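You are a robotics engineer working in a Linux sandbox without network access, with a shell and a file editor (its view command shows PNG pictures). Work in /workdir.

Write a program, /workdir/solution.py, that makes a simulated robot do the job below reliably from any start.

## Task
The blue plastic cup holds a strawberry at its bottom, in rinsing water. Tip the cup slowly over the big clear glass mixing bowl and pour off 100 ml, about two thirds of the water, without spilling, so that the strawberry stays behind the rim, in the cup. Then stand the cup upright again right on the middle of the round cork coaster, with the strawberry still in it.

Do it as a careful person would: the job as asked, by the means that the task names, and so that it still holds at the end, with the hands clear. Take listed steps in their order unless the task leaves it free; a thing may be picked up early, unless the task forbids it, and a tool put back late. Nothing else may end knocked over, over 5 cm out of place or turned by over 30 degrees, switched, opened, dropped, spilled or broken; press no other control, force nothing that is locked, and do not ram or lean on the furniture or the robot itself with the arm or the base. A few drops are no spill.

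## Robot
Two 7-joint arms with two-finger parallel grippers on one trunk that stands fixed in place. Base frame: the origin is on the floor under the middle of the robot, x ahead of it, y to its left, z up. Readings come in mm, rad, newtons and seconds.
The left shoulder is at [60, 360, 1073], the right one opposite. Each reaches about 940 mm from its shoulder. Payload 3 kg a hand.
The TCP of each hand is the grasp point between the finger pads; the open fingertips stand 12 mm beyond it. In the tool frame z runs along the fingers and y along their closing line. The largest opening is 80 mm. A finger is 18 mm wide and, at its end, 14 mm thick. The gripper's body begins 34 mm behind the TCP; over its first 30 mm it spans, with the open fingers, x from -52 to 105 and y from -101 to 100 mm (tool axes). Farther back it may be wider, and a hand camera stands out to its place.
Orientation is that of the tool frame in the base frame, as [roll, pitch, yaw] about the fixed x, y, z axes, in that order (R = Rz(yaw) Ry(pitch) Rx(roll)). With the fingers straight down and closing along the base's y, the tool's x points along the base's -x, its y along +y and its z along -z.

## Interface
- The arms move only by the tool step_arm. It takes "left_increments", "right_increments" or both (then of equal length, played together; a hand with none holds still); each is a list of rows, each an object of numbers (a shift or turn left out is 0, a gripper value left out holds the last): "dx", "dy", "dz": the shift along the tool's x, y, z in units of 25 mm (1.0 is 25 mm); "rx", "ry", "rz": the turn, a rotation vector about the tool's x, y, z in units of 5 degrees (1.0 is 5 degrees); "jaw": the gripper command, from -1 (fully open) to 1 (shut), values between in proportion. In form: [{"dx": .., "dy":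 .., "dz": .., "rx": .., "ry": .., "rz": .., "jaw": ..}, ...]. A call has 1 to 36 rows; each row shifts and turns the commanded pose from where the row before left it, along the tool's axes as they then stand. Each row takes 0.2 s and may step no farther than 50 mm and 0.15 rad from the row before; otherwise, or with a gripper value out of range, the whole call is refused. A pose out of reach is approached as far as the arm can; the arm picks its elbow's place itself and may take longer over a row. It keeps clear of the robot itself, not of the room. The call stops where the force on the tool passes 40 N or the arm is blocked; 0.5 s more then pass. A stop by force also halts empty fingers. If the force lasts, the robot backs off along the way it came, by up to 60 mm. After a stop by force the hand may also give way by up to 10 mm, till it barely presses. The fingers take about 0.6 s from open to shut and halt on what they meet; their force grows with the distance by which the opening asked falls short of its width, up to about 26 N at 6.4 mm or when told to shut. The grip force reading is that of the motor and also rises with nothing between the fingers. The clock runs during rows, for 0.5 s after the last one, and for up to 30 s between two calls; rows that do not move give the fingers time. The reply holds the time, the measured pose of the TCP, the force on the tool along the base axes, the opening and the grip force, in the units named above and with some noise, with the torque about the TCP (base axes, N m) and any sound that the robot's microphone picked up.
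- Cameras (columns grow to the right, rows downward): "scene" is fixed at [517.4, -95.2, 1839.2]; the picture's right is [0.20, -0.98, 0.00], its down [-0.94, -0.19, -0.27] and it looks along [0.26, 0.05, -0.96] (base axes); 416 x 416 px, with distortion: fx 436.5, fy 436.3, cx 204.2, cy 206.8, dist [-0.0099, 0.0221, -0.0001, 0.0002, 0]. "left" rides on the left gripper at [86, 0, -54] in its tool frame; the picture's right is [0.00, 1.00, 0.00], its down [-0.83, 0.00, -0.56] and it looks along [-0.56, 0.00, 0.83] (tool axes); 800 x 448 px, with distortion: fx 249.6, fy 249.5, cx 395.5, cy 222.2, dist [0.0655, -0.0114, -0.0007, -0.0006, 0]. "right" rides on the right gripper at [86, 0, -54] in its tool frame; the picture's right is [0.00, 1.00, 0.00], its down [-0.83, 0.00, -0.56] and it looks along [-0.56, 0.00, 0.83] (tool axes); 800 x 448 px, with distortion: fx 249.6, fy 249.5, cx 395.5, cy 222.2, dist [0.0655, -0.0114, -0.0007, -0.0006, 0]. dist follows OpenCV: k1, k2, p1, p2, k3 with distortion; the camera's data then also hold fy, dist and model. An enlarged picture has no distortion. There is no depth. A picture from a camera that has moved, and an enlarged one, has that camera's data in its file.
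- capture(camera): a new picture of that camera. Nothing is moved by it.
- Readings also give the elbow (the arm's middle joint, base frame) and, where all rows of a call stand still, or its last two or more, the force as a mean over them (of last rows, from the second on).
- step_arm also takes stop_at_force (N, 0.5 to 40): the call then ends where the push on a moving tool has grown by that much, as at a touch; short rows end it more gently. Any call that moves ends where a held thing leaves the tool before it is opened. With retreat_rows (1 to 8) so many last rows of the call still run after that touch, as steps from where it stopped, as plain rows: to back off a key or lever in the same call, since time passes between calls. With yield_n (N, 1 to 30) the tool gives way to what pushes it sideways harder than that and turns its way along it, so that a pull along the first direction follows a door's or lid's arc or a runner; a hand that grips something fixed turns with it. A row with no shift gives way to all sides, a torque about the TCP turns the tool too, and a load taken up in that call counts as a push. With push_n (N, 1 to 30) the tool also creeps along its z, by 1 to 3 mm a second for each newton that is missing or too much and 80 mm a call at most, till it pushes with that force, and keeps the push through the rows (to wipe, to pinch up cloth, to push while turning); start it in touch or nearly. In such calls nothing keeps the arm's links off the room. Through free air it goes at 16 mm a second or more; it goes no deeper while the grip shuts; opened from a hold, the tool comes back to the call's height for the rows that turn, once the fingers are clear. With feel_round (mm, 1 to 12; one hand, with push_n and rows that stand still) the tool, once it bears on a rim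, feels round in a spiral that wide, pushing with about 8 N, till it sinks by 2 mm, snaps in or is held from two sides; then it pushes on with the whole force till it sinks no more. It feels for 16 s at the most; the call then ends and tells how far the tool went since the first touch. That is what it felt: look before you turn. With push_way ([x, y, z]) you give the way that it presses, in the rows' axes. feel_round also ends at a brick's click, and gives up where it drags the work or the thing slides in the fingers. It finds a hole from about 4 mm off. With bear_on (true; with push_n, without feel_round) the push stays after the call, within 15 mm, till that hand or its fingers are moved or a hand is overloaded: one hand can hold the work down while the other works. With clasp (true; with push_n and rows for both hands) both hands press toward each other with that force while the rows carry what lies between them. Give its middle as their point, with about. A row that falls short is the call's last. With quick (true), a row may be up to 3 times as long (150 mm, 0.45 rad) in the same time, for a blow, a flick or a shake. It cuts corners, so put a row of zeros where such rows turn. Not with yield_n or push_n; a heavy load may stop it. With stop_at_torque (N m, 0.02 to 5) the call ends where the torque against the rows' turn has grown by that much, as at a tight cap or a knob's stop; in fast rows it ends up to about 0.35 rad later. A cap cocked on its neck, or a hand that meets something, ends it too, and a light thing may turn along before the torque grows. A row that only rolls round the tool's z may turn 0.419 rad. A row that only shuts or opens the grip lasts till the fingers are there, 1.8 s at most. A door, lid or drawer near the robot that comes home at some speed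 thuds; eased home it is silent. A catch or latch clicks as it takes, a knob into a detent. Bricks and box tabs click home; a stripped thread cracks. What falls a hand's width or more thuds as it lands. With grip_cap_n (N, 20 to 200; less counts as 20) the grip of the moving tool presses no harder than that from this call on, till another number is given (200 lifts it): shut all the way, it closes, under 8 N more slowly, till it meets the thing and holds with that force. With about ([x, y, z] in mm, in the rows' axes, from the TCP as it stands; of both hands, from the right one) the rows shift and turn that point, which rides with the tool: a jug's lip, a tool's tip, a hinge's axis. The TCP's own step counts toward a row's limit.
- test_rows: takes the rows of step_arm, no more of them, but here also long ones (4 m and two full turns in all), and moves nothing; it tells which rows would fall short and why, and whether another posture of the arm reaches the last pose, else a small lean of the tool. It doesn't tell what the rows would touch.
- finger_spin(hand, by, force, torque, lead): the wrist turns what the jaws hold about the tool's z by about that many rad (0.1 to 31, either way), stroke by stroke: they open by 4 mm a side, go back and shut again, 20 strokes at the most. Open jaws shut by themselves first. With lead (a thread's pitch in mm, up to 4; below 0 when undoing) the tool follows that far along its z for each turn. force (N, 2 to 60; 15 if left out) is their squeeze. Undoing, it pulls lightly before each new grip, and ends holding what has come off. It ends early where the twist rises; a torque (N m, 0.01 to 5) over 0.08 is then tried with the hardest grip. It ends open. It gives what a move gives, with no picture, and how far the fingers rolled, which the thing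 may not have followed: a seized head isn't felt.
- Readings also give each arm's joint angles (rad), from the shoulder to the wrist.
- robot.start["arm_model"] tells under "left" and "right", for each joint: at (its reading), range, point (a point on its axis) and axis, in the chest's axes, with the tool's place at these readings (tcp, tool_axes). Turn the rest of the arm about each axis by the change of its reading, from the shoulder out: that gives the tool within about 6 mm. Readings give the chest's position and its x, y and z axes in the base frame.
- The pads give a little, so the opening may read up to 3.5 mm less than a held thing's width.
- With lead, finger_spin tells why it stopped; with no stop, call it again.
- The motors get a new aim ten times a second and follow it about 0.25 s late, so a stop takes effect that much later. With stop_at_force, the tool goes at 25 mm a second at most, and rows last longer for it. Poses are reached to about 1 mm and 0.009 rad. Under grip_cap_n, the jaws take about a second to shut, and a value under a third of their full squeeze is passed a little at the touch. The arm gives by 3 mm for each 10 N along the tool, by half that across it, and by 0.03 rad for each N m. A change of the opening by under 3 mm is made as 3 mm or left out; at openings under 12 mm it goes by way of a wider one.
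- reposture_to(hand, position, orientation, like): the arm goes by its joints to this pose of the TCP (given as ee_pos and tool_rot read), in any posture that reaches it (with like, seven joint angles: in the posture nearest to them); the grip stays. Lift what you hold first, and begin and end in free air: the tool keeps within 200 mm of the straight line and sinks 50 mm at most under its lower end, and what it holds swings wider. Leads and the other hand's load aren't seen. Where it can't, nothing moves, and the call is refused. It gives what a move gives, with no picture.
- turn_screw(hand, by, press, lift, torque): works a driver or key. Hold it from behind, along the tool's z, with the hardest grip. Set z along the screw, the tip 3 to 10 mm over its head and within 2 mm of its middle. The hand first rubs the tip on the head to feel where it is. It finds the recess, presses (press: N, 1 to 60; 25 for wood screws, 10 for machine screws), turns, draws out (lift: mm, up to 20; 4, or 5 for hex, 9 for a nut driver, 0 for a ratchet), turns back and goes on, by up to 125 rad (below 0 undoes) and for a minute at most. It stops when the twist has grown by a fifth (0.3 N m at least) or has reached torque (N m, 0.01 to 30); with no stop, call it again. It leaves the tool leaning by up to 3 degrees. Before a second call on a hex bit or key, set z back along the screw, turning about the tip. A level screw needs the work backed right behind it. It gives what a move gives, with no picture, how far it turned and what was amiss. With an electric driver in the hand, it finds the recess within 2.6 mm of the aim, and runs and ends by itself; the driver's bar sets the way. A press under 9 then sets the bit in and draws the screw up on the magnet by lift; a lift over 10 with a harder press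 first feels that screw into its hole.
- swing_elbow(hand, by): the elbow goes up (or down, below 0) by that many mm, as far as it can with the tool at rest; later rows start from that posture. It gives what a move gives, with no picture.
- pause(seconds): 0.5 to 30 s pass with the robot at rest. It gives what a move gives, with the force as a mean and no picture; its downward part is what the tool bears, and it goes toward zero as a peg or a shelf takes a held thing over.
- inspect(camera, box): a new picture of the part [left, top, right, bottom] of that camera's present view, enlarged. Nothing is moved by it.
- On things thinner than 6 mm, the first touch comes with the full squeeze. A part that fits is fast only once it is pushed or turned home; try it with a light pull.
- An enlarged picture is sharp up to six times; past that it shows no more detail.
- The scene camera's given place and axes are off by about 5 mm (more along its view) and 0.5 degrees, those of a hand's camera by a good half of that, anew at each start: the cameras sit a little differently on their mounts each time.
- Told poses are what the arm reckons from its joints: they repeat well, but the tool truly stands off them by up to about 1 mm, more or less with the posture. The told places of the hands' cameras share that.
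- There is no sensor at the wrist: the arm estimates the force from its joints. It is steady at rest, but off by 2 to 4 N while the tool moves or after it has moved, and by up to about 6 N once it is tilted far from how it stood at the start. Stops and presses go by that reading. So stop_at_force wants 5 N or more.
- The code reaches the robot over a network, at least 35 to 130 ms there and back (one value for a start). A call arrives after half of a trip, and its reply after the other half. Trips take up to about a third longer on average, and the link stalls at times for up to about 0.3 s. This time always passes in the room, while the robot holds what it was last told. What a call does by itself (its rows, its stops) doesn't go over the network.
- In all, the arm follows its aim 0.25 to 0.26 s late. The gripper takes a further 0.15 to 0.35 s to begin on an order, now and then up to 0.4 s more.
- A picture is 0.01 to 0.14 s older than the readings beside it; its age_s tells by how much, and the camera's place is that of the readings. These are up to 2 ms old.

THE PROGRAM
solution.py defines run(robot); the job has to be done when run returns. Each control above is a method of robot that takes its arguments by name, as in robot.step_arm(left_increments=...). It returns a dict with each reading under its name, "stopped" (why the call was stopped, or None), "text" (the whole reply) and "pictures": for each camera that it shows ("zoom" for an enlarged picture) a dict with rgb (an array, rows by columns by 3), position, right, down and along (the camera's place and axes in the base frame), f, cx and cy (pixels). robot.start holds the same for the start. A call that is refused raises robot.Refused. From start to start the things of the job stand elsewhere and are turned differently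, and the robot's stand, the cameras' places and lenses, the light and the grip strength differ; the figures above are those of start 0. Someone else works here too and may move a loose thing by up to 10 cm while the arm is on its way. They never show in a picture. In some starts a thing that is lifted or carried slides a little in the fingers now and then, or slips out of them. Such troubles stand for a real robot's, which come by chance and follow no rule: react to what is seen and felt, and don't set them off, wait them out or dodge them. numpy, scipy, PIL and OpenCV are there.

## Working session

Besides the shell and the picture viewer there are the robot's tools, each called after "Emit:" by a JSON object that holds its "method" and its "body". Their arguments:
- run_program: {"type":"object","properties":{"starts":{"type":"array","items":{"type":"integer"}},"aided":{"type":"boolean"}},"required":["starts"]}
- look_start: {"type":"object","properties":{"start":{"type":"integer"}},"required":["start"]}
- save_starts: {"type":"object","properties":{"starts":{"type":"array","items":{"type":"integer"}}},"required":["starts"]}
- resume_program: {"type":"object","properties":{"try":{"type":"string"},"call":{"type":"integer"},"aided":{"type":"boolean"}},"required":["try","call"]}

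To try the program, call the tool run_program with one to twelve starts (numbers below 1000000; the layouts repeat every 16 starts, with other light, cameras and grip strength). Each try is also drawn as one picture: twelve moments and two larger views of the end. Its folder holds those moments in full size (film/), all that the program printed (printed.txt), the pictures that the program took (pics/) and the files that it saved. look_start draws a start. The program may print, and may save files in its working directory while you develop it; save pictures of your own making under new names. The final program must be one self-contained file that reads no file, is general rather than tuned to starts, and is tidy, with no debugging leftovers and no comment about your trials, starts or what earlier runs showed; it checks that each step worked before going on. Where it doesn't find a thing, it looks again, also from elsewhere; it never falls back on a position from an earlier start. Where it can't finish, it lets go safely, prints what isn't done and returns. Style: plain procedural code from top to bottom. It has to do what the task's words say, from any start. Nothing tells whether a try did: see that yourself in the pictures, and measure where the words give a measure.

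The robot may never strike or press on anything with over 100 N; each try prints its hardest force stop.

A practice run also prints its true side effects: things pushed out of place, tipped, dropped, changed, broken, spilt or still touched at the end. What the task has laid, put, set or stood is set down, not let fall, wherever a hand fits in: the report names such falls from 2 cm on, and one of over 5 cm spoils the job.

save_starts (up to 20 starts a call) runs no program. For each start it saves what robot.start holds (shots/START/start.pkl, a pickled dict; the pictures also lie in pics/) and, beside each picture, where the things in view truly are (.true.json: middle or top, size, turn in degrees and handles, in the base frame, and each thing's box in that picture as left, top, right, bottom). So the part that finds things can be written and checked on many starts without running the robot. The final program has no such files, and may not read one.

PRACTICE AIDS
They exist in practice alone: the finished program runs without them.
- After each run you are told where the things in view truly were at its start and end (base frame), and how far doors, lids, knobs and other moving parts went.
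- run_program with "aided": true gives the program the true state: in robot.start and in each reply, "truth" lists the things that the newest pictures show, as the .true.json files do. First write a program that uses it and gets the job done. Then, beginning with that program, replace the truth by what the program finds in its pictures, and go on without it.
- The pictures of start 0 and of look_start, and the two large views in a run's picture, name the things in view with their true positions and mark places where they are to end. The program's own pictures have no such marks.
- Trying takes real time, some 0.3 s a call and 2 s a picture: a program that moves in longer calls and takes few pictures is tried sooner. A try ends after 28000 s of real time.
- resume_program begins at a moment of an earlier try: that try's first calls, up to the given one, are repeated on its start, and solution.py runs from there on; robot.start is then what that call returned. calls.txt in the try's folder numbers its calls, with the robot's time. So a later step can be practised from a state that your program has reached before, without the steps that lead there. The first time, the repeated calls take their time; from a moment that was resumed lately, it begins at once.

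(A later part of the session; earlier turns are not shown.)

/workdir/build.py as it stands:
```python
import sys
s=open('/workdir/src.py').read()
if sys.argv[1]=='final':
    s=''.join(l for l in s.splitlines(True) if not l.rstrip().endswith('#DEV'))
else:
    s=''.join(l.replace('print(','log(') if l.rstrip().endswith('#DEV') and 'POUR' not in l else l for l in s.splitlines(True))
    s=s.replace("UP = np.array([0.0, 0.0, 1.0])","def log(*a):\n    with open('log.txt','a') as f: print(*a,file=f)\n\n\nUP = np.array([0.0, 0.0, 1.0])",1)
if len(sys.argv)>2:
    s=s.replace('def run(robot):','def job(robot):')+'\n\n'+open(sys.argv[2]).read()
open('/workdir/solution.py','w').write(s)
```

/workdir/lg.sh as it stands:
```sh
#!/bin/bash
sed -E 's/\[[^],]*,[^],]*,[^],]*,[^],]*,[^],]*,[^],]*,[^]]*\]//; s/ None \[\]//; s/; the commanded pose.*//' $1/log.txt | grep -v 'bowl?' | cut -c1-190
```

```bash
cd /workdir && python3 build.py final && wc solution.py && sed -n 1,330p solution.py
```

```text
  834  5078 38864 solution.py
"""Pours 100 ml of rinsing water from the blue cup into the glass bowl and stands the cup on its coaster.

The right hand holds the cup from the side, with its camera looking into it; the left hand's camera
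watches the bowl and the coaster. The amount poured is read from the waterline inside the cup.
Lengths are in mm, angles in rad, volumes in ml. A cup's place is the middle of its rim.
"""
import cv2
import numpy as np
from scipy.ndimage import gaussian_filter1d, map_coordinates
from scipy.optimize import brentq, least_squares
from scipy.spatial.transform import Rotation

UP = np.array([0.0, 0.0, 1.0])
WORK_AREA = ((350.0, 1250.0), (-650.0, 650.0))
RIGHT_SHOULDER = np.array([60.0, -360.0, 1073.0])
CAMERA_IN_TOOL = np.array([86.0, 0.0, -54.0])
PAD_CORNER = np.array([9.0, 49.7, 9.8])
HAND_UNDERSIDE = np.array([[-52.0, y, z] for y in (-101.0, 101.0) for z in (-34.0, -64.0)])

CUP_HEIGHT, CUP_RIM, CUP_FOOT = 78.0, 36.0, 28.0
CUP_DEPTH, CUP_BORE, CUP_TAPER = 75.0, 33.0, 0.105
CUP_PROFILE = [(34.6, 0.0), (CUP_RIM, -1.3), (CUP_FOOT, -CUP_HEIGHT)]
COASTER_RADIUS, COASTER_HEIGHT = 49.0, 6.0
COASTER_PROFILE = [(COASTER_RADIUS, 0.0), (COASTER_RADIUS, -COASTER_HEIGHT)]
BOWL_RADIUS, BOWL_HEIGHT = 113.0, 89.0

AMOUNT, AMOUNT_SLACK = 100.0, 4.5
HELD_BACK, TOP_UP_LEAD = 3.5, 2.5
GRASP_DIP, GRASP_SHORT, GRASP_DOWN = np.radians(7), 4.0, 19.0
RIM_CLEARANCE = 14.0
STEEPEST_TIP = np.radians(72)
HOVER = 16.0
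GREATEST_SLIDE = 7.0


# ---------------------------------------------------------------- geometry

def unit(v):
    return v / np.linalg.norm(v, axis=-1, keepdims=True)


def level_way(heading):
    return np.array([np.cos(heading), np.sin(heading), 0.0])


def bearing(point):
    """The heading from the right shoulder to a point."""
    return np.arctan2(point[1] - RIGHT_SHOULDER[1], point[0] - RIGHT_SHOULDER[0])


def apart(a, b):
    return np.hypot(a[0] - b[0], a[1] - b[1])


def lean(axis):
    return np.arccos(np.clip(axis[2], -1, 1))


def turn_about(axis, angle):
    return Rotation.from_rotvec(np.asarray(axis) * angle).as_matrix()


def leaning(axis):
    """The shortest turn that takes the vertical to this axis."""
    return Rotation.align_vectors([axis], [UP])[0].as_matrix()


def tool_axes(heading, dip):
    """Fingers pointing along the heading and down by the dip, closing level, the camera on top."""
    z = level_way(heading) * np.cos(dip) - UP * np.sin(dip)
    y = level_way(heading - np.pi / 2)
    return np.column_stack([np.cross(y, z), y, z])


def circle(radius, height, count=96):
    a = np.linspace(0, 2 * np.pi, count, endpoint=False)
    return np.column_stack([radius * np.cos(a), radius * np.sin(a), np.full(count, height)])


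def room_upright(depth):
    """The empty room in the upright cup over a waterline this far under the rim."""
    return np.pi * (CUP_BORE ** 3 - (CUP_BORE - CUP_TAPER * depth) ** 3) / (3000 * CUP_TAPER)


def room_tipped(tip):
    """The empty room in the tipped cup when the water stands at its lip."""
    depths = (np.arange(300) + 0.5) * CUP_DEPTH / 300
    radii = CUP_BORE - CUP_TAPER * depths
    chord = np.clip((CUP_BORE - depths / np.tan(tip)) / radii, -1, 1)
    return np.mean(radii ** 2 * (np.arccos(-chord) + chord * np.sqrt(1 - chord ** 2))) * CUP_DEPTH / 1000


def tip_for(room):
    room = np.clip(room, room_tipped(0.05), room_tipped(STEEPEST_TIP))
    return brentq(lambda tip: room_tipped(tip) - room, 0.04, STEEPEST_TIP + 0.01)


# ---------------------------------------------------------------- pictures

def project(pic, points):
    d = np.asarray(points, float) - pic['position']
    depth = np.maximum(d @ pic['along'], 1.0)
    x, y = np.clip(d @ pic['right'] / depth, -2.0, 2.0), np.clip(d @ pic['down'] / depth, -1.2, 1.2)
    k1, k2, p1, p2, k3 = pic.get('dist', np.zeros(5))
    s = x * x + y * y
    g = 1 + s * (k1 + s * (k2 + s * k3))
    x, y = x * g + 2 * p1 * x * y + p2 * (s + 2 * x * x), y * g + p1 * (s + 2 * y * y) + 2 * p2 * x * y
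    return np.stack([pic['cx'] + pic['f'] * x, pic['cy'] + pic.get('fy', pic['f']) * y], axis=-1)


def rays(pic, pixels):
    matrix = np.array([[pic['f'], 0, pic['cx']], [0, pic.get('fy', pic['f']), pic['cy']], [0, 0, 1]])
    lens = np.array(pic.get('dist', np.zeros(5)), float)
    xy = cv2.undistortPoints(np.array(pixels, float).reshape(-1, 1, 2), matrix, lens)[:, 0]
    return unit(pic['along'] + np.outer(xy[:, 0], pic['right']) + np.outer(xy[:, 1], pic['down']))


def at_height(pic, point, height):
    """Where the camera's line of sight through the point meets this height."""
    sight = point - pic['position']
    return point + sight * (height - point[2]) / sight[2]


def sample(image, pixels):
    return map_coordinates(image, [pixels[..., 1], pixels[..., 0]], order=1, mode='nearest')


def in_view(pic, pixels, margin=1):
    rows, columns = pic['rgb'].shape[:2]
    return np.all((pixels >= margin) & (pixels <= [columns - 1 - margin, rows - 1 - margin]), axis=-1)


def channels(pic, blur=0.8):
    return cv2.split(cv2.GaussianBlur(pic['rgb'].astype(np.float32), (0, 0), blur))


def redness(red, green):
    return (red - green) / (red + green + 40)


def outline(pic, profile, centre, axis, count=160):
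    """Points on the outline of a round body, from its centre, with their pixels and outward normals."""
    body = np.vstack([circle(*ring) for ring in profile]) @ leaning(axis).T
    pixels = project(pic, centre + body)
    hull = cv2.convexHull(pixels.astype(np.float32), returnPoints=False)[:, 0]
    hull = np.append(hull, hull[0])
    way = np.r_[0, np.cumsum(np.linalg.norm(np.diff(pixels[hull], axis=0), axis=1))]
    stops = np.linspace(0, way[-1], count, endpoint=False)
    points = np.column_stack([np.interp(stops, way, body[hull, k]) for k in range(3)])
    pixels = project(pic, centre + points)
    normals = unit(np.roll(pixels, -1, axis=0) - np.roll(pixels, 1, axis=0) + 1e-9)[:, ::-1] * [1, -1]
    return points, pixels, normals * np.sign(np.sum(normals * (pixels - pixels.mean(axis=0))))


def fit_outline(pic, image, step, profile, centre, axis, freedom, searches):
    """Fits a round body to the edges where the image falls outward by the step or more.

    With freedom 3 the body only shifts, with 5 it may also lean. Gives its centre, its axis
    and the share of its outline that lies on such edges.
    """
    support = 0.0
    for search in searches:
        scale = pic['f'] / max((centre - pic['position']) @ pic['along'], 40.0)
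        points, pixels, normals = outline(pic, profile, centre, axis)
        reach = max(3.0, search * scale)
        offsets = np.arange(-reach - 3, reach + 3.1, 0.5)
        lines = sample(image, pixels[:, None] + offsets[:, None] * normals[:, None])
        fall = -gaussian_filter1d(lines, 1.5, axis=1, order=1)
        each, best = np.arange(len(fall)), 6 + np.argmax(fall[:, 6:-6], axis=1)
        before, peak, after = fall[each, best - 1], fall[each, best], fall[each, best + 1]
        shift = offsets[best] + np.clip(0.25 * (after - before) / (2 * peak - before - after + 1e-9), -0.25, 0.25)
        edges = pixels + shift[:, None] * normals
        seen = in_view(pic, pixels, 3)
        good = seen & in_view(pic, edges, 3) & (lines[each, best - 5] - lines[each, best + 5] > step)
        if good.sum() < 20:
            return centre, axis, 0.0

        def misses(change):
            change = np.pad(change, (0, 6 - freedom))
            moved = centre + change[:3] + points[good] @ turn_about(change[3:], 1 / 40).T
            return np.sum((project(pic, moved) - edges[good]) * normals[good], axis=1)

        fit = least_squares(misses, np.zeros(freedom), loss='cauchy', f_scale=max(0.5, reach / 6), max_nfev=40)
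        change = np.pad(fit.x, (0, 6 - freedom))
        centre, axis = centre + change[:3], turn_about(change[3:], 1 / 40) @ axis
        support = np.sum(np.abs(fit.fun) < max(1.0, 0.6 * scale)) / max(seen.sum(), len(seen) / 2)
    return centre, axis, support


def fit_cup(pic, centre, axis=UP, freedom=3):
    red, _, blue = channels(pic)
    centre, axis, support = fit_outline(pic, blue - red, 10, CUP_PROFILE, centre, axis, 3, (14, 7, 3, 1.2))
    if freedom > 3:
        return fit_outline(pic, blue - red, 10, CUP_PROFILE, centre, axis, freedom, (6, 3, 1.5, 1.2))
    return centre, axis, support


def fit_standing_cup(pic, centre):
    """The place of a cup that stands or leans a little, as that of an upright one with the same grasp point."""
    centre, _, support = fit_cup(pic, centre)
    if 0.2 < support < 0.85:
        rim, axis, better = fit_cup(pic, centre, freedom=5)
        if better > support + 0.1 and lean(axis) < 0.25:
            return rim + GRASP_DOWN * (UP - axis), better
    return centre, support


def fit_coaster(pic, centre):
    red, green, blue = channels(pic)
    cork = np.where(blue < red, redness(red, green), 0.5)
    centre, _, support = fit_outline(pic, cork, 0.025, COASTER_PROFILE, centre, UP, 3, (9, 4, 2, 1.2))
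    return centre, support


def cup_guesses(pic):
    """Rough places of the blue things in a picture, each taken to be as wide as the cup; the bluest first."""
    red, _, blue = channels(pic)
    blueness = (blue - red) / (blue + red + 40)
    mask = cv2.morphologyEx((blueness > 0.04).astype(np.uint8), cv2.MORPH_CLOSE, np.ones((5, 5), np.uint8))
    _, labels, stats, _ = cv2.connectedComponentsWithStats(mask)
    guesses = []
    for label in 1 + np.argsort(-stats[1:, cv2.CC_STAT_AREA])[:12]:
        if stats[label, cv2.CC_STAT_AREA] < 40:
            break
        blob = labels == label
        edge = rays(pic, cv2.convexHull(np.argwhere(blob)[:, ::-1].astype(np.int32))[:, 0])
        middle = unit(edge.max(axis=0) + edge.min(axis=0))
        side = unit(np.cross(middle, UP + [1e-3, 0, 0]))
        ahead = np.cross(side, middle)
        distance = 2 * CUP_RIM / max(np.ptp(edge @ side), 1e-3)
        centre = (pic['position'] + distance * middle
                  + side * distance * (np.max(edge @ side) + np.min(edge @ side)) / 2
                  + ahead * (distance * np.max(edge @ ahead) - CUP_RIM * abs(middle[2])))
        if all(low < value < high for value, (low, high) in zip(centre, WORK_AREA)):
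            guesses.append((np.percentile(blueness[blob], 80), centre))
    return [centre for _, centre in sorted(guesses, key=lambda guess: -guess[0])[:4]]


def top_view(pic, height):
    """The picture laid on a level plane, 1.5 mm a pixel: the points, their colours and which are in view."""
    xs, ys = (np.arange(low, high, 1.5) for low, high in WORK_AREA)
    points = np.stack(np.broadcast_arrays(xs[None, :], ys[:, None], height), axis=-1)
    pixels = project(pic, points).astype(np.float32)
    smooth = cv2.GaussianBlur(pic['rgb'].astype(np.float32), (0, 0), 0.5)
    colours = cv2.remap(smooth, pixels[..., 0], pixels[..., 1], cv2.INTER_LINEAR, borderMode=cv2.BORDER_REPLICATE)
    return points, colours, in_view(pic, pixels)


def rings(points, logs, seen, radius):
    """The middles of the circles of this radius that run best along edges of a top view, with their scores."""
    gx, gy = (cv2.Sobel(logs, cv2.CV_32F, *way) / 8 for way in ((1, 0), (0, 1)))
    weight = (seen / (np.sum(gx * gx + gy * gy, axis=2) + 0.015 ** 2)).astype(np.float32)
    half = int(radius / 1.5) + 5
    y, x = np.mgrid[-half:half + 1, -half:half + 1]
    ring = np.exp(-0.5 * ((np.hypot(x, y) * 1.5 - radius) / 1.8) ** 2)
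    wave = ring / ring.sum() * np.exp(2j * np.arctan2(y, x))
    votes = sum(cv2.filter2D(part.sum(axis=2) * weight, -1, kernel.copy(), borderType=cv2.BORDER_CONSTANT)
                for part, kernel in ((gx * gx - gy * gy, wave.real), (2 * gx * gy, wave.imag)))
    found = []
    for _ in range(8):
        row, column = np.unravel_index(np.argmax(votes), votes.shape)
        found.append((points[row, column], float(votes[row, column])))
        cv2.circle(votes, (int(column), int(row)), 15, -1.0, -1)
    return found


def bowl_in(pic, counter):
    """The middle of the glass bowl's rim: a ring with printed dots, through which the counter shows."""
    points, colours, seen = top_view(pic, counter + BOWL_HEIGHT)
    logs = np.log(colours + 15)
    pits = cv2.morphologyEx(logs[..., 1], cv2.MORPH_BLACKHAT, np.ones((9, 9), np.uint8))
    _, _, stats, middles = cv2.connectedComponentsWithStats(((pits > 0.12) & seen).astype(np.uint8))
    dots = points[0, 0, :2] + 1.5 * middles[stats[:, 2:4].max(axis=1) <= 10]
    bowl, best = None, 6.0
    for centre, score in rings(points, logs, seen, BOWL_RADIUS):
        distance = np.linalg.norm(points - centre, axis=-1)
        inside, outside = seen & (distance < 90), seen & (np.abs(distance - BOWL_RADIUS - 14) < 8)
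        printed = np.sum(np.linalg.norm(dots - centre[:2], axis=1) < BOWL_RADIUS)
        if score > 0.25 and score * printed > best and inside.any() and outside.any():
            tint = np.median(logs[inside], axis=0) - np.median(logs[outside], axis=0)
            if np.ptp(tint) < 0.2 and abs(tint.mean()) < 0.35:
                bowl, best = centre, score * printed
    return bowl


def coaster_guesses(pic, counter):
    """The middles of the discs that are as wide as the coaster and redder than what lies round them."""
    points, colours, seen = top_view(pic, counter + COASTER_HEIGHT)
    cork = redness(colours[..., 0], colours[..., 1])
    guesses = []
    for centre, score in rings(points, np.log(colours + 15), seen, COASTER_RADIUS):
        distance = np.linalg.norm(points - centre, axis=-1) - COASTER_RADIUS
        inside, outside = seen & (np.abs(distance + 9) < 5), seen & (np.abs(distance - 12) < 5)
        if score > 0.25 and inside.any() and outside.any():
            if np.percentile(cork[inside], 65) > np.median(cork[outside]) + 0.04:
                guesses.append(centre)
    return guesses[:3]


def waterline(pic, centre, axis):
    """How far the calm water lies under the rim's middle, or None where no clear waterline shows."""
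    turn = leaning(axis)
    eye, up = (pic['position'] - centre) @ turn, UP @ turn
    depths = np.arange(3.0, CUP_DEPTH - 5, 0.1)
    around = circle(1.0, 0.0, 180)
    height = -depths[:, None] - (CUP_BORE - CUP_TAPER * depths)[:, None] * (around @ up) / up[2]
    wall = (CUP_BORE + CUP_TAPER * height)[..., None] * around + height[..., None] * UP
    at_rim = wall + (eye - wall) * (height / (height - eye[2]))[..., None]
    pixels = project(pic, centre + wall @ turn.T)
    facing = np.sum(unit(eye - wall) * (CUP_TAPER * UP - around), axis=-1)
    seen = in_view(pic, pixels, 3) & (np.linalg.norm(at_rim, axis=-1) < CUP_BORE - 1.5) & (facing > 0.22)
    red, _, blue = channels(pic, 1.0)
    paleness = sample(np.log((red + 12) / (blue + 12)), pixels)
    rise = gaussian_filter1d(gaussian_filter1d(paleness, 6, axis=0, order=1), 1.5, axis=1, mode='wrap') / 0.1
    score = np.sum(np.clip(rise, -0.2, 0.2) * seen, axis=1) / np.maximum(seen.sum(axis=1), 30)
    score -= gaussian_filter1d(score, 40)
    best = np.argmax(score)
    rival = score[np.abs(depths - depths[best]) > 3].max()
    return depths[best] if score[best] > max(0.015, 1.8 * rival) else None


def camera_error(pic, place, axes):
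    """How far a hand's camera sits from its given place, in the tool's axes, told by the open fingers' dark pads."""
    grey = np.log(sum(channels(pic, 0.6)) / 3 + 20)
    ys, zs = PAD_CORNER[1] + np.arange(-9, 9, 0.1), PAD_CORNER[2] + np.arange(-10, 10, 0.1)
    sides, tips = [], []
    for side in (-1, 1):
        face = np.stack(np.broadcast_arrays(PAD_CORNER[0], side * ys[None, :], zs[:, None]), axis=-1)
        shade = sample(grey, project(pic, place + face @ axes.T))
        sides.append(ys[np.argmax(gaussian_filter1d(shade[:50].mean(axis=0), 4, order=1))])
```

```bash
cd /workdir && ls runs | tail -20; ./lg.sh runs/018_start5 | head -120
```

```text
016_start12
016_start7
016_start8
016_start9
017_start13
017_start14
017_start15
017_start21
017_start22
017_start23
017_start24
017_start25
017_start26
017_start27
018_start0
018_start1
018_start2
018_start3
018_start5
018_start6
   cup scene [ 691.9 -196.1  939.9] 1.0
  t 6.6 right [ 627.7 -279.  1024.6] [-0.4 -0.6 -0.4]  80.1 [1.5, 0.3, 2.8]
   cup right [ 704.  -191.1  936.6] 0.98
  t 8.5 right [ 649.  -259.6  917.4] [ 1.2  0.5 -0.2]  80.1 [0.5, 0.9, 3.0]
   cup right [ 704.  -191.8  936.8] 0.94
   camera error [-0.3 -3.6 -0.9] [11. 11.]
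  t 9.8 right [ 669.2 -234.   918.3] [-0.7 -0.4  0.5]  80.1 [0.1, -0.7, 1.8]
   cup right [ 704.  -192.   936.4] 0.96
  t 11.8 right [ 698.6 -194.2  916.6] [ 0.6 -0.6 -0.6]  80.1 [0.9, 1.3, 2.8]
   grip [ -4.8   2.5 -19.5] [ 0.2  0.8 -0. ] 0.89 lean 0.8
   shut 69.0 28.7
  t 14.8 right [ 698.7 -193.7  924.5] [-0.1 -0.2 -0.9]  69.0 [1.6, 2.7, -1.0]
  t 16.5 right [ 753.  -173.8  924.8] [-0.7 -0.1  0.3]  69.0 [0.0, 0.9, -0.8]
  t 19.6 right [ 753.5 -173.8  917.3] [ 0.5  0.  19.5]  69.0 [-0.1, 1.5, 4.0] stopped in row 7 (right hand): the force on the tool changed by as much as was asked
  t 21.9 right [ 753.7 -174.   917.2] [ 0.2 -0.2 19.4]  69.0 [0.6, 1.8, 3.9] stopped in row 4 (right hand): the force on the tool changed by as much as was asked
  t 24.9 right [ 712.2 -224.8  920.2] [-0.2 -0.6  0.1]  80.1 [0.9, 2.7, 2.8]
  t 26.6 right [ 699.5 -240.  1049.7] [ 0.   0.2 -0.5]  80.1 [1.4, -0.2, 1.9]
  t 32.8 right [ 449.8 -368.9 1255.4] [-0.1  0.5 -0.2]  80.1 [1.5, 0.5, 0.7]
=== job
  t 36.6 left [ 737.9   73.6 1178.7] [0.7 0.8 0. ]  80.1 [1.2, 0.2, -0.4]
  t 43.1 right [ 628.5 -279.2 1025.4] [ 0.4 -0.8  0.4]  80.1 [1.0, 1.0, 2.4]
   cup right [ 769.3 -165.6  935. ] 0.93
  t 44.6 right [ 622.  -286.8 1025.8] [-0.2  0.2  0.4]  80.1 [1.9, 2.2, 2.5]
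   cup left [ 765.8 -157.5  931.4] 0.99
  t 46.6 right [ 677.8 -231.  1021.6] [-0.7 -0.2 -0.8]  80.1 [2.6, 1.4, 3.2]
   cup right [ 771.1 -164.5  933. ] 0.93
  t 48.5 right [ 704.1 -221.3  914.4] [1.1 0.4 0.4]  80.1 [1.8, 0.7, 1.5]
   cup right [ 769.8 -165.7  933.7] 0.72
   camera error [-0.1 -3.2 -1.3] [11.1 11.3]
  t 49.8 right [ 727.3 -200.5  914.4] [-1.1 -0.1 -0.3]  80.1 [1.0, -0.4, 2.9]
   cup right [ 769.3 -166.3  933.9] 0.74
  t 52.0 right [ 763.7 -167.1  914.9] [ 0.6  0.2 -0.1]  80.1 [0.8, 2.0, 3.5]
   grip [ -4.1   2.7 -19.6] [-1.8 -7.8  0.1] 0.81 lean 8.2
   shut 69.3 28.7
  t 56.5 right [ 766.  -165.7 1011.3] [-0.3  0.1 -0.1]  69.3 [0.5, 1.3, 1.6]
   grip [ -4.3   3.  -19.5] [-1.9 -7.2  0.1] 0.92 lean 0.8
  t 59.9 right [ 905.7 -153.  1011.8] [-0.1  0.2  0.3]  69.3 [0.8, 2.7, 0.1]
   grip [ -4.2   3.1 -19.2] [-1.8 -7.3  0.1] 0.92 lean 0.4
   level 14.4 score 0.124 rival 0.005 room 47.0
   level 14.5 score 0.126 rival 0.005 room 47.4
  t 62.9 right [ 904.5 -147.  1011.5] [-0.   0.1 -0.3]  69.0 [0.0, 1.6, -0.2]
  t 65.2 right [ 903.9 -141.1 1021. ] [-0.  -0.4  0.1]  69.0 [1.1, 1.9, 2.1]
   grip [ -4.1   3.1 -19.5] [-1.9 -7.2  0.1] 0.92 lean 19.6
  t 70.1 right [ 902.9 -128.8 1025.4] [-0.   0.5  0.3]  67.8 [0.9, 1.4, 1.3]
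   grip [ -4.2   3.5 -24.6] [-0.1 -6.6  0. ] 0.92 lean 44.4
  t 71.7 right [ 902.9 -132.9 1022.5] [ 0.  -0.2 -0.5]  67.8 [0.5, 2.5, 0.8]
  t 75.0 right [ 902.4 -125.  1021. ] [0.2 0.6 0.2]  67.8 [0.9, 1.6, 0.0]
   grip [ -3.9   3.2 -24.9] [ 0.  -6.4 -0. ] 0.83 lean 56.5
  t 77.2 right [ 902.3 -123.5 1018.7] [-0.1 -0.1 -0.4]  67.5 [1.1, 3.5, 0.6]
   grip [ -4.5   3.8 -24.7] [-1.9 -7.7  0.1] 0.74 lean 60.7
  t 80.3 right [ 901.7 -123.6 1020.6] [ 0.2 -0.2 -0.2]  67.5 [1.7, 2.6, -0.1]
  t 85.2 right [ 903.8 -146.9 1009.6] [0.1 0.  0.5]  67.5 [3.1, 1.3, 1.8]
   grip [ -4.2   3.1 -25.3] [-0.1 -6.3  0. ] 0.86 lean 2.6
   level 50.8 score 0.094 rival 0.019 room 147.2
   level 50.8 score 0.095 rival 0.019 room 147.2
   berry 0.058 [-0.1   0.05  0.17]
   coaster left [ 699.5 -180.5  856. ] [ 699.7 -184.3  853.6] 0.86
  t 93.0 right [ 694.7 -183.3 1006.1] [-0.1 -0.   0.4]  67.5 [2.2, 1.8, 4.4]
   grip [ -4.3   3.3 -25.2] [-0.  -6.4  0. ] 0.9 lean 0.2
  t 94.8 right [ 694.5 -183.5  925. ] [-0.  -0.3  0.2]  67.5 [2.3, 1.2, 2.5]
   grip [ -4.4   3.2 -25.4] [-0.2 -6.7  0. ] 0.91 lean 0.7
   coaster left [ 699.5 -176.   856. ] [ 699.8 -181.1  857.5] 0.62
   cup over it [ 696.  -171.   949.3] 0.82
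   way [  3.71099569 -11.59606514 -15.26260638]
  t 96.5 right [ 697.6 -194.4  925.1] [-0.6  0.7  0.1]  67.5 [0.4, 0.5, 1.8]
  t 100.6 right [ 697.5 -195.   911.3] [-0.1 -0.6 14.7]  67.5 [0.9, 0.3, 3.4] stopped in row 12 (right hand): the force on the tool changed by as much as was asked
   coaster left [ 699.5 -176.   856. ] [ 699.9 -180.   858.5] 0.62
   cup over it [ 699.1 -182.7  935.4] 0.83
   way down [0.78135188 1.55769365 0.        ]
  t 103.9 right [ 656.9 -246.   914. ] [-0.  -0.1 -0.2]  79.5 [2.9, 1.2, 4.0]
  t 105.7 right [ 644.3 -262.  1043.9] [-0.1 -0.4 -0.1]  79.5 [1.9, 1.1, 2.4]
   cup left [ 701.8 -189.2  934.5] 0.99
   coaster left [ 699.5 -179.   856. ] [ 699.8 -182.4  855.8] 0.69
   cup over it [ 701.7 -189.4  934.5] 1.0
   final way [-1.91113419  7.65356199  0.        ]
  t 107.8 right [ 630.4 -277.8 1025.2] [ 0.5 -0.1 -0.3]  79.5 [2.2, 2.2, 1.8]
   cup right [ 705.5 -198.3  936.5] 0.98
  t 109.7 right [ 648.7 -267.8  918. ] [-0.7 -0.5  0.5]  79.5 [0.3, 1.7, 4.9]
   cup right [ 705.2 -198.9  936.5] 0.93
   camera error [ 0.7 -3.1 -1.7] [10.9 11. ]
  t 111.0 right [ 671.2 -241.   917.1] [ 0.1 -0.2 -0.4]  79.5 [1.0, -0.7, 2.3]
   cup right [ 705.2 -199.3  936.3] 0.95
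  t 113.1 right [ 700.  -201.8  917.9] [ 0.8 -0.1 -0.3]  79.5 [0.8, 1.1, 2.2]
   grip [ -5.1   2.3 -18.3] [ 0.1  0.8 -0. ] 0.9 lean 0.8
   shut 69.0 29.3
  t 117.5 right [ 699.9 -201.2 1013.7] [0.  0.4 1. ]  69.6 [2.6, -0.1, 0.7]
   grip [ -4.9   2.8 -15. ] [-1.1  0.2  0.1] 0.93 lean 1.1
  t 118.8 right [ 699.  -201.2 1015.5] [-0.7 -0.1 -0.5]  69.6 [2.7, 1.5, 1.6]
   grip [ -4.8   3.1 -15.1] [-1.1  0.2  0.1] 0.93 lean 0.5
   berry 0.07 [-0.09  0.07  0.19]
   coaster left [ 699.5 -179.   856. ] [ 699.8 -184.2  853.5] 0.84
  t 120.8 right [ 694.7 -182.8 1016.1] [0.2 0.7 0.2]  69.6 [2.9, 0.0, 3.1]
   grip [ -4.6   2.9 -14.9] [-1.   0.2  0.1] 0.92 lean 0.5
  t 122.7 right [ 695.1 -184.1  935.3] [ 0.3 -0.6  0.2]  69.6 [2.6, 0.7, 3.0]
   grip [ -4.5   3.1 -15.1] [-1.1  0.3  0.1] 0.92 lean 0.2
   coaster left [ 699.5 -176.   856. ] [ 699.9 -181.9  856.4] 0.66
   cup over it [ 696.8 -171.7  948.9] 0.88
   way [  3.10770125 -10.63649124 -14.88435394]
  t 124.4 right [ 697.9 -194.8  934.5] [-0.3 -0.1 -0.8]  69.6 [0.8, 2.4, 1.2]
  t 128.3 right [ 697.8 -194.7  921.5] [-0.1  0.1 15.5]  69.6 [2.1, 1.2, 4.1] stopped in row 12 (right hand): the force on the tool changed by as much as was asked
   coaster left [ 699.5 -177.5  856. ] [ 699.9 -182.2  855.9] 0.68
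   cup over it [ 699.6 -182.2  935. ] 0.89
   way down [0.29902401 1.12806019 0.        ]
  t 131.6 right [ 657.7 -246.   924.2] [ 0.4 -0.3 -0.4]  79.5 [3.3, 2.8, 2.7]
  t 133.4 right [ 645.4 -262.4 1054.1] [ 0.1 -0.7 -0.1]  79.5 [3.3, 3.4, 2.5]
   cup left [ 699.5 -182.7  934.6] 0.99
   coaster left [ 699.5 -176.   856. ] [ 699.9 -182.4  855.7] 0.69
   cup over it [ 699.6 -182.9  934.5] 1.0
   final way [0.41545345 1.25652832 0.        ]
```

```bash
cd /workdir && sed -n 330,834p solution.py
```

```text
        sides.append(ys[np.argmax(gaussian_filter1d(shade[:50].mean(axis=0), 4, order=1))])
        on_pad = np.abs(ys - sides[-1] + 3.5) < 2
        tips.append(zs[np.argmax(gaussian_filter1d(shade[:, on_pad].mean(axis=1), 4, order=1))] if on_pad.any() else np.nan)
    scale, sight = np.mean(sides) / PAD_CORNER[1], PAD_CORNER - CAMERA_IN_TOOL
    error = np.array([sight[0] - sight[0] / scale, (sides[0] - sides[1]) / 2 / scale,
                      sight[2] - (np.mean(tips) - CAMERA_IN_TOOL[2]) / scale])
    return error if abs(tips[0] - tips[1]) < 2 and np.linalg.norm(error) < 12 else None


def strawberry_in(pic, centre, axis):
    """Whether something red of a strawberry's size shows through the cup's mouth."""
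    red, green, _ = channels(pic, 2.0)
    mouth = np.zeros(red.shape, np.uint8)
    cv2.fillPoly(mouth, [project(pic, centre + circle(CUP_BORE, 0.0) @ leaning(axis).T).astype(np.int32)], 1)
    inside = redness(red, green)[mouth > 0]
    return inside.size > 0 and np.mean(inside > 0.1) > 0.012


# ---------------------------------------------------------------- moving

def tool_pose(now, hand='right'):
    return np.array(now[hand + '_ee_pos'], float), Rotation.from_euler('xyz', now[hand + '_tool_rot']).as_matrix()


def rows_through(now, poses, hand='right'):
    place, axes = tool_pose(now, hand)
    rows = []
    for next_place, next_axes in poses:
        shift = axes.T @ (next_place - place) / 25
        turn = Rotation.from_matrix(axes.T @ next_axes).as_rotvec(degrees=True) / 5
        rows.append(dict(zip(('dx', 'dy', 'dz', 'rx', 'ry', 'rz'), map(float, [*shift, *turn]))))
        place, axes = next_place, next_axes
    return rows


def in_reach(robot, now, poses, hand='right'):
    reply = robot.test_rows(**{hand + '_increments': rows_through(now, poses, hand)})
    return 'fall short' not in reply['text']


def blend(start, end, shares):
    turn = Rotation.from_matrix(start[1].T @ end[1]).as_rotvec()
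    return [(start[0] + share * (end[0] - start[0]), start[1] @ turn_about(turn, share)) for share in shares]


def pose_gap(a, b):
    """The distance and the angle between two poses."""
    return np.linalg.norm(a[0] - b[0]), Rotation.from_matrix(a[1].T @ b[1]).magnitude()


def follow(robot, now, poses, hand='right', **options):
    """Takes the tool through the poses, one a row where the step allows; tells whether it got to the last one."""
    steps = []
    for start, end in zip([tool_pose(now, hand)] + poses, poses):
        distance, angle = pose_gap(start, end)
        count = 1 + int(max(distance / 49, angle / 0.145))
        steps += blend(start, end, np.arange(1, count + 1) / count)
    rows = rows_through(now, steps, hand)
    for first in range(0, len(rows), 36):
        now.update(robot.step_arm(**{hand + '_increments': rows[first:first + 36]}, **options))
        if now['stopped']:
            now.update(robot.pause(seconds=0.5), stopped=now['stopped'])
            break
    distance, angle = pose_gap(tool_pose(now, hand), poses[-1])
    return not now['stopped'] and distance < 6 and angle < 0.05


def move(robot, now, pose, speed=150.0, spin=0.45, hand='right', **options):
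    """A straight move that starts and ends gently, at this mean speed (mm/s) and spin (rad/s) at most."""
    distance, angle = pose_gap(tool_pose(now, hand), pose)
    count = int(np.ceil(max(distance / speed, angle / spin, 0.5) / 0.2))
    shares = (1 - np.cos(np.pi * np.arange(1, count + 1) / count)) / 2
    return follow(robot, now, blend(tool_pose(now, hand), pose, shares), hand, **options)


def shift_by(robot, now, shift, speed, **options):
    place, axes = tool_pose(now)
    return move(robot, now, (place + shift, axes), speed, **options)


def watch(robot, now, point, heading=np.radians(-75)):
    """Aims the left hand's camera at a point on the counter, from high on the left."""
    axes = tool_axes(heading, np.radians(70)) @ turn_about(UP, np.pi)
    camera = point - 340 * level_way(heading) + 350 * UP
    return move(robot, now, (camera - axes @ CAMERA_IN_TOOL, axes), hand='left')


def let_go(robot, now):
    """Opens the fingers and draws them back from the cup and up."""
    now.update(robot.step_arm(right_increments=[{'jaw': -1.0}]))
    back = -unit(tool_pose(now)[1][:, 2] * [1, 1, 0])
    shift_by(robot, now, 65 * back + 3 * UP, 60)
    shift_by(robot, now, 20 * back + 130 * UP, 130)


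# ---------------------------------------------------------------- looking

def look(robot, camera):
    return robot.capture(camera=camera)['pictures'][camera]


def look_closely(robot, camera, pic, points):
    """An enlarged picture round these points, which are placed by a picture from the camera's present pose."""
    rows, columns = pic['rgb'].shape[:2]
    pixels = np.clip(project(pic, points), 0, [columns, rows])
    half = np.clip(max(np.ptp(pixels, axis=0) / [columns, rows]) / 2, 0.085, 0.5) * np.array([columns, rows])
    middle = np.clip((pixels.min(axis=0) + pixels.max(axis=0)) / 2, half, [columns, rows] - half)
    box = [int(value) for value in (*(middle - half), *(middle + half))]
    return robot.inspect(camera=camera, box=box)['pictures']['zoom']


def round_cup(centre, axis=UP, margin=10.0):
    rim, foot = circle(CUP_RIM + margin, 0.0, 16), circle(CUP_FOOT + margin, -CUP_HEIGHT, 16)
    return centre + np.vstack([rim, foot]) @ leaning(axis).T


def find_cup(robot, cameras, expected=None):
    """The place of the upright cup, from the first of these cameras that shows it, or None."""
    for camera in cameras:
        pic = look(robot, camera)
        for guess in ([] if expected is None else [expected]) + cup_guesses(pic):
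            centre, support = fit_standing_cup(pic, guess)
            if support < 0.5:
                continue
            if np.linalg.norm(centre - pic['position']) > 260:
                centre, support = fit_standing_cup(look_closely(robot, camera, pic, round_cup(centre)), centre)
            if support > 0.6:
                return centre
    return None


def viewpoints(robot, now, point):
    """Names the cameras to try in turn; between tries the left hand goes to look from elsewhere."""
    yield 'left'
    for heading in (-90, -60, -75):
        watch(robot, now, point, np.radians(heading))
        yield 'left'
    yield 'scene'
    yield 'right'


def find_bowl(robot, now, counter, near):
    for camera in viewpoints(robot, now, np.r_[near[:2], counter]):
        bowl = bowl_in(look(robot, camera), counter)
        if bowl is not None:
            return bowl
    return None


def find_coaster(robot, now, counter, near, cup=None, standing=False):
    """The middle of the coaster's top; given the place of the cup over it, the way from the cup's foot to there."""
    for camera in viewpoints(robot, now, np.r_[near[:2], counter]):
        pic = look(robot, camera)
        for guess in coaster_guesses(pic, counter):
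            shown = guess + circle(COASTER_RADIUS + 12, 0.0, 16)
            zoom = look_closely(robot, camera, pic, shown if cup is None else np.vstack([shown, round_cup(cup)]))
            coaster, support = fit_coaster(zoom, guess)
            if support < 0.4 or abs(coaster[2] - guess[2]) > 25:
                continue
            if cup is None:
                return at_height(zoom, coaster, guess[2])
            rim, support = fit_standing_cup(zoom, cup)
            if support > 0.55:
                foot = rim - CUP_HEIGHT * UP
                return at_height(zoom, coaster, foot[2] if standing else guess[2]) - foot
    return None


def holding(now):
    return 50 < now['right_finger_gap'] < 76


def cup_in_hand(now, grip):
    """The place and the axis of the held cup. A grip is the tool's pose in the frame of the cup."""
    place, axes = tool_pose(now)
    cup_axes = axes @ grip[1].T
    return place - cup_axes @ grip[0], cup_axes[:, 2]


def grip_on(now, centre, axis):
    place, axes = tool_pose(now)
    ahead = unit(axes[:, 2] - axis * (axes[:, 2] @ axis))
    cup_axes = np.column_stack([ahead, np.cross(axis, ahead), axis])
    return cup_axes.T @ (place - centre), cup_axes.T @ axes


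def look_at_grip(robot, now, grip):
    """Measures anew how the cup sits between the fingers. Gives the grip, or None if the cup is not there."""
    for _ in range(2):
        if now['right_finger_gap'] < 50:
            break
        pic = look(robot, 'right')
        for guess in [cup_in_hand(now, grip)[0]] + cup_guesses(pic)[:1]:
            centre, axis, support = fit_cup(pic, guess, cup_in_hand(now, grip)[1], freedom=5)
            if support > 0.6 and np.linalg.norm(centre - tool_pose(now)[0]) < 60:
                return grip_on(now, centre, axis)
        now.update(robot.pause(seconds=0.5))
    return None


def upright_pose(grip, centre, heading):
    """The tool's pose that holds the cup upright at this place."""
    turn = turn_about(UP, heading)
    return centre + turn @ grip[0], turn @ grip[1]


def measure_room(robot, now, grip):
    """The empty room over the water in the held cup, once the water lies calm, or None."""
    pic, depths = look(robot, 'right'), []
    centre, axis = cup_in_hand(now, grip)
    for _ in range(6):
        zoom = look_closely(robot, 'right', pic, round_cup(centre, axis, 6.0))
        seen_centre, seen_axis, support = fit_cup(zoom, centre, axis, freedom=5)
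        depth = waterline(zoom, seen_centre, seen_axis) if support > 0.6 else None
        if depth is not None:
            if depths and abs(depth - depths[-1]) < 0.5:
                return room_upright((depth + depths[-1]) / 2)
            depths.append(depth)
        now.update(robot.pause(seconds=0.6))
    return room_upright(np.median(depths)) if len(depths) > 2 else None


# ---------------------------------------------------------------- the steps of the job

def side_heading(robot, now, grip, cup, bowl):
    """A heading for the hand at this place of the cup that is in reach and keeps the hand off the bowl."""
    footprint = np.array([[x, side * y, 0.0] for x, y in ((8, 56), (-39, 101), (-110, 101), (-190, 101))
                          for side in (-1, 1)])
    headings = bearing(cup) + np.radians([36, 30, 44, 24, 52, 60, 70])
    gaps = [min(apart(cup + turn_about(UP, heading) @ corner, bowl) for corner in footprint) for heading in headings]
    for index in np.argsort(-np.minimum(gaps, BOWL_RADIUS + 20), kind='stable'):
        poses = [upright_pose(grip, cup + height * UP, headings[index]) for height in (110, 0)]
        if gaps[index] > BOWL_RADIUS - 5 and in_reach(robot, now, poses):
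            return headings[index]
    return None


def take_cup(robot, now, cup, bowl):
    """Closes in on the cup, looking again at each stage, and grips it. Gives the grip, or None."""
    grip = np.array([-GRASP_SHORT, 0.0, -GRASP_DOWN]), tool_axes(0.0, GRASP_DIP)
    heading = side_heading(robot, now, grip, cup, bowl)
    if heading is None:
        return None
    ahead, error = level_way(heading), None
    for back, up, speed, slack in ((110, 110, 150, 30), (85, 0, 100, 12), (50, 0, 60, 5)):
        there = move(robot, now, upright_pose(grip, cup - back * ahead + up * UP, heading), speed)
        seen = find_cup(robot, ['right'], cup) if there else None
        if seen is None or np.linalg.norm(seen - cup) > slack:
            shift_by(robot, now, -10 * ahead + (110 - up) * UP, 120)
            return None
        cup = seen
        if error is None and up == 0:
            error = camera_error(look(robot, 'right'), *tool_pose(now))
    if error is not None:
        grip = grip[0] + grip[1] @ error, grip[1]
    move(robot, now, upright_pose(grip, cup, heading), 40)
    seen = look_at_grip(robot, now, grip)
    if seen is not None and np.linalg.norm(seen[0] - grip[0]) < 4.5:
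        now.update(robot.step_arm(right_increments=[{'jaw': 1.0}], grip_cap_n=30))
        if holding(now):
            return seen
    let_go(robot, now)
    return None


def carry(robot, now, grip, centre, heading, speed=70.0):
    """Takes the cup upright to this place, and makes up for any slide in the fingers. Gives the grip."""
    for _ in range(2):
        pose = upright_pose(grip, centre, heading)
        if holding(now):
            move(robot, now, pose, speed, 0.25)
            grip = look_at_grip(robot, now, grip) or grip
        distance, angle = pose_gap(pose, upright_pose(grip, centre, heading))
        if distance < 3 and angle < 0.035:
            break
    return grip


def tipped_pose(grip, spot, heading, slant, tip):
    """The tool's pose with the cup tipped over this spot of the bowl's mouth, as low as clears the bowl.

    The cup tips toward the left of the heading by the slant. Slow water clings to its wall and
    drips from its foot, so the middle of that wall stays over the spot, not the lip.
    """
    way = level_way(heading + slant)
    turn = turn_about(np.cross(UP, way), tip)
    place, axes = upright_pose(grip, 32 * UP - CUP_BORE * way, heading)
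    place, axes = turn @ place, turn @ axes
    foot = turn @ ((CUP_FOOT - CUP_BORE) * way + (32 - CUP_HEIGHT) * UP)
    lowest = min(foot[2], np.min(place[2] + HAND_UNDERSIDE @ axes[2]))
    return spot + place + (RIM_CLEARANCE - lowest) * UP, axes


def plan_pour(robot, now, grip, bowl):
    """The spot, heading and slant for a pour as near the bowl's middle as the arm reaches, or None."""
    for reach, swing, slant in ((895, 34, 45), (910, 30, 52), (880, 34, 45), (925, 28, 56), (935, 24, 62)):
        short = max(0.0, apart(bowl, RIGHT_SHOULDER) - reach)
        plan = bowl - short * level_way(bearing(bowl)), bearing(bowl) + np.radians(swing), np.radians(slant)
        poses = [tipped_pose(grip, *plan, tip) for tip in np.linspace(0, STEEPEST_TIP, 9)]
        if short < (40 if reach < 925 else 65) and in_reach(robot, now, poses):
            return plan
    return None


def tip_cup(robot, now, grip, plan, start, end, rate):
    """Tips the cup evenly from one angle to another, at this rate (degrees a second)."""
    count = int(np.clip(np.ceil(abs(end - start) / np.radians(rate) / 0.2), 3, 36))
    poses = [tipped_pose(grip, *plan, tip) for tip in np.linspace(start, end, count + 1)]
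    distance, angle = pose_gap(tool_pose(now), poses[0])
    if distance > 4 or angle > 0.035:
        move(robot, now, poses[0], 30, 0.1)
    return follow(robot, now, poses[1:])


def pour(robot, now, grip, bowl, plan, first, last):
    """Tips the cup, slowly from where water first runs, to the last angle and rights it again.

    It breaks off if the bowl is moved. Gives the grip and the steepest angle that the cup truly had.
    """
    stages = [(first - 0.1, 12.0), ((first + last) / 2, 6.0), (last - 0.07, 5.0), (last, 4.0)]
    tip = steepest = 0.0
    for end, rate in stages:
        if end < last and end < tip + 0.06:
            continue
        there = tip_cup(robot, now, grip, plan, tip, end, rate)
        tip = end
        if not holding(now):
            return grip, steepest
        grip = look_at_grip(robot, now, grip) or grip
        steepest = max(steepest, lean(cup_in_hand(now, grip)[1]))
        seen = bowl_in(look(robot, 'left'), bowl[2] - BOWL_HEIGHT)
        if not there or (seen is not None and apart(seen, bowl) > 20):
            break
        if end == last or steepest > last:
            now.update(robot.pause(seconds=1.0))
            break
    tip_cup(robot, now, grip, plan, tip, 0.0, 14.0)
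    now.update(robot.pause(seconds=1.0))
    return look_at_grip(robot, now, grip) or grip, steepest


def pour_off(robot, now, grip, fresh_grip, counter, bowl, water):
    """Pours until the amount is out, keeping count in `water`. Gives the grip and the bowl's place.

    It leaves off early, with the pouring not over, if the cup has slid too far from the fresh grip or is lost.
    """
    for _ in range(10):
        seen = find_bowl(robot, now, counter, bowl)
        if seen is None:
            print('The bowl is nowhere to be seen.')
            break
        bowl = seen
        plan = plan_pour(robot, now, grip, bowl)
        if plan is None:
            watch(robot, now, np.r_[bowl[0] - 100, bowl[1], counter])
            plan = plan_pour(robot, now, grip, bowl)
        if plan is None:
            print('The bowl is out of reach.')
            break
        pose = tipped_pose(grip, *plan, 0.0)
        if pose_gap(pose, tool_pose(now))[0] > 10:
            move(robot, now, pose, 70, 0.25)
            grip = look_at_grip(robot, now, grip) or grip
            if holding(now):
                continue
        if not holding(now) or pose_gap(grip, fresh_grip)[0] > GREATEST_SLIDE:
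            return grip, bowl

        if water['first room'] is None:
            water['first room'] = measure_room(robot, now, grip)
            if water['first room'] is None:
                print('The waterline is not to be seen.')
                break
        room = water['first room'] + water['poured']
        last = tip_for(water['first room'] + AMOUNT + water['held back'] - TOP_UP_LEAD * (water['poured'] > 50))
        grip, steepest = pour(robot, now, grip, bowl, plan, tip_for(room + water['held back']), last)

        at_lip = room_tipped(max(steepest, 0.05))
        measured = measure_room(robot, now, grip) if holding(now) else None
        if measured is None:
            print('The waterline is not to be seen: the amount is reckoned from how far the cup was tipped.')
        room = max(room, at_lip - water['held back'] if measured is None else measured)
        water['poured'] = room - water['first room']
        if steepest > last - 0.03:
            water['held back'] = np.clip(at_lip - room, -2.0, 15.0)
        if water['poured'] > AMOUNT - AMOUNT_SLACK or steepest > STEEPEST_TIP - 0.03:
            break
        if not holding(now):
            return grip, bowl
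    water['over'] = True
    return grip, bowl


def lower_cup(robot, now, gap):
    """Lowers the held cup by about this gap, feeling its way, until it bears on what is under it."""
    floor = tool_pose(now)[0][2] - gap
    for _ in range(4):
        place, axes = tool_pose(now)
        heights = np.arange(place[2] - 1.5, min(floor, place[2]) - 14, -1.5)
        follow(robot, now, [(np.r_[place[:2], height], axes) for height in heights], stop_at_force=5)
        reached = tool_pose(now)[0][2]
        if not holding(now) or (now['stopped'] and (reached < floor + 2 or reached > place[2] - 1)):
            break


def stand_cup(robot, now, grip, counter, bowl, origin):
    """Stands the held cup on the middle of the coaster, or else where it was taken from."""
    high = counter + BOWL_HEIGHT + RIM_CLEARANCE + CUP_HEIGHT
    for attempt in range(3):
        if attempt:
            shift_by(robot, now, (high - cup_in_hand(now, grip)[0][2]) * UP, 70)
        seen = bowl_in(look(robot, 'left'), counter)
        bowl = bowl if seen is None else seen
        coaster = find_coaster(robot, now, counter, origin)
        goal = origin if coaster is None else coaster + CUP_HEIGHT * UP
        heading = side_heading(robot, now, grip, goal, bowl)
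        if heading is None:
            coaster, goal, heading = None, origin, bearing(origin) + np.radians(36)
        grip = carry(robot, now, grip, np.r_[goal[:2], high], heading)
        grip = carry(robot, now, grip, goal + HOVER * UP, heading)
        if not holding(now):
            return
        way = None if coaster is None else find_coaster(robot, now, counter, goal, cup_in_hand(now, grip)[0])
        if way is None or np.hypot(*way[:2]) < 20:
            break
    if way is None or np.hypot(*way[:2]) >= 20:
        lower_cup(robot, now, HOVER + COASTER_HEIGHT)
        return

    for attempt in range(3):
        if attempt:
            shift_by(robot, now, 8 * UP, 30)
        shift_by(robot, now, way * [1, 1, 0], 30)
        lower_cup(robot, now, 8 if attempt else -way[2])
        way = find_coaster(robot, now, counter, goal, cup_in_hand(now, grip)[0], standing=True)
        if way is None or not 2.5 < np.hypot(*way[:2]) < 20 or not holding(now):
            break


def run(robot):
    now = dict(robot.start)

    # Find the cup, and have the left hand's camera watch it and the bowl.
    cup = find_cup(robot, ['scene', 'left', 'right'])
    for side in (100.0, -250.0):
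        if cup is None:
            watch(robot, now, np.array([750.0, side, robot.start['left_ee_pos'][2] - 320]))
            cup = find_cup(robot, ['left', 'scene'])
    if cup is None:
        print('Not done: the cup is nowhere to be seen, so nothing was poured.')
        return
    counter = cup[2] - CUP_HEIGHT - COASTER_HEIGHT
    bowl = bowl_in(look(robot, 'scene'), counter)
    watch(robot, now, np.r_[cup[:2] if bowl is None else (cup[:2] + bowl[:2]) / 2, counter])
    seen = find_cup(robot, ['left'], cup)
    if seen is not None:
        cup, counter = seen, seen[2] - CUP_HEIGHT - COASTER_HEIGHT

    water = {'first room': None, 'poured': 0.0, 'held back': HELD_BACK, 'over': False}
    centred = strawberry = False
    for _ in range(8):
        # Grip the cup from the side and lift it over the height of the bowl.
        bowl = find_bowl(robot, now, counter, cup if bowl is None else bowl)
        if bowl is None:
            print('The bowl is nowhere to be seen.')
            break
        fresh_grip = take_cup(robot, now, cup, bowl)
        if fresh_grip is not None:
            cup = cup_in_hand(now, fresh_grip)[0]
            heading = np.arctan2(*tool_pose(now)[1][1::-1, 2])
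            high = counter + BOWL_HEIGHT + RIM_CLEARANCE + CUP_HEIGHT
            grip = carry(robot, now, fresh_grip, np.r_[cup[:2], high], heading, 50)

            # Pour, see that the strawberry has stayed behind, and stand the cup on the coaster.
            if holding(now) and not water['over'] and pose_gap(grip, fresh_grip)[0] < GREATEST_SLIDE:
                grip, bowl = pour_off(robot, now, grip, fresh_grip, counter, bowl, water)
            if holding(now):
                strawberry = strawberry_in(look(robot, 'right'), *cup_in_hand(now, grip))
                stand_cup(robot, now, grip, counter, bowl, cup)
            if not holding(now):
                print('The cup slipped out of the fingers; water may have been spilt.')
            let_go(robot, now)

        # See where the cup stands now, and go round again if the job asks for it.
        for camera in viewpoints(robot, now, np.r_[cup[:2], counter]):
            seen = find_cup(robot, [camera], cup)
            if seen is not None:
                break
        if seen is None:
            print('The cup is not to be seen standing upright.')
            break
        cup = seen
        if water['over']:
            way = find_coaster(robot, now, counter, cup, cup, standing=True)
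            centred = way is not None and np.hypot(*way[:2]) < 4.5
            if centred or way is None:
                break

    print('Poured %.0f ml.' % water['poured'])
    if abs(water['poured'] - AMOUNT) > 10:
        print('Not done: that is not the %.0f ml asked for.' % AMOUNT)
    if not strawberry:
        print('Not done: the strawberry was not seen in the cup after pouring.')
    if not centred:
        print('Not done: the cup was not seen standing on the middle of the coaster.')
```

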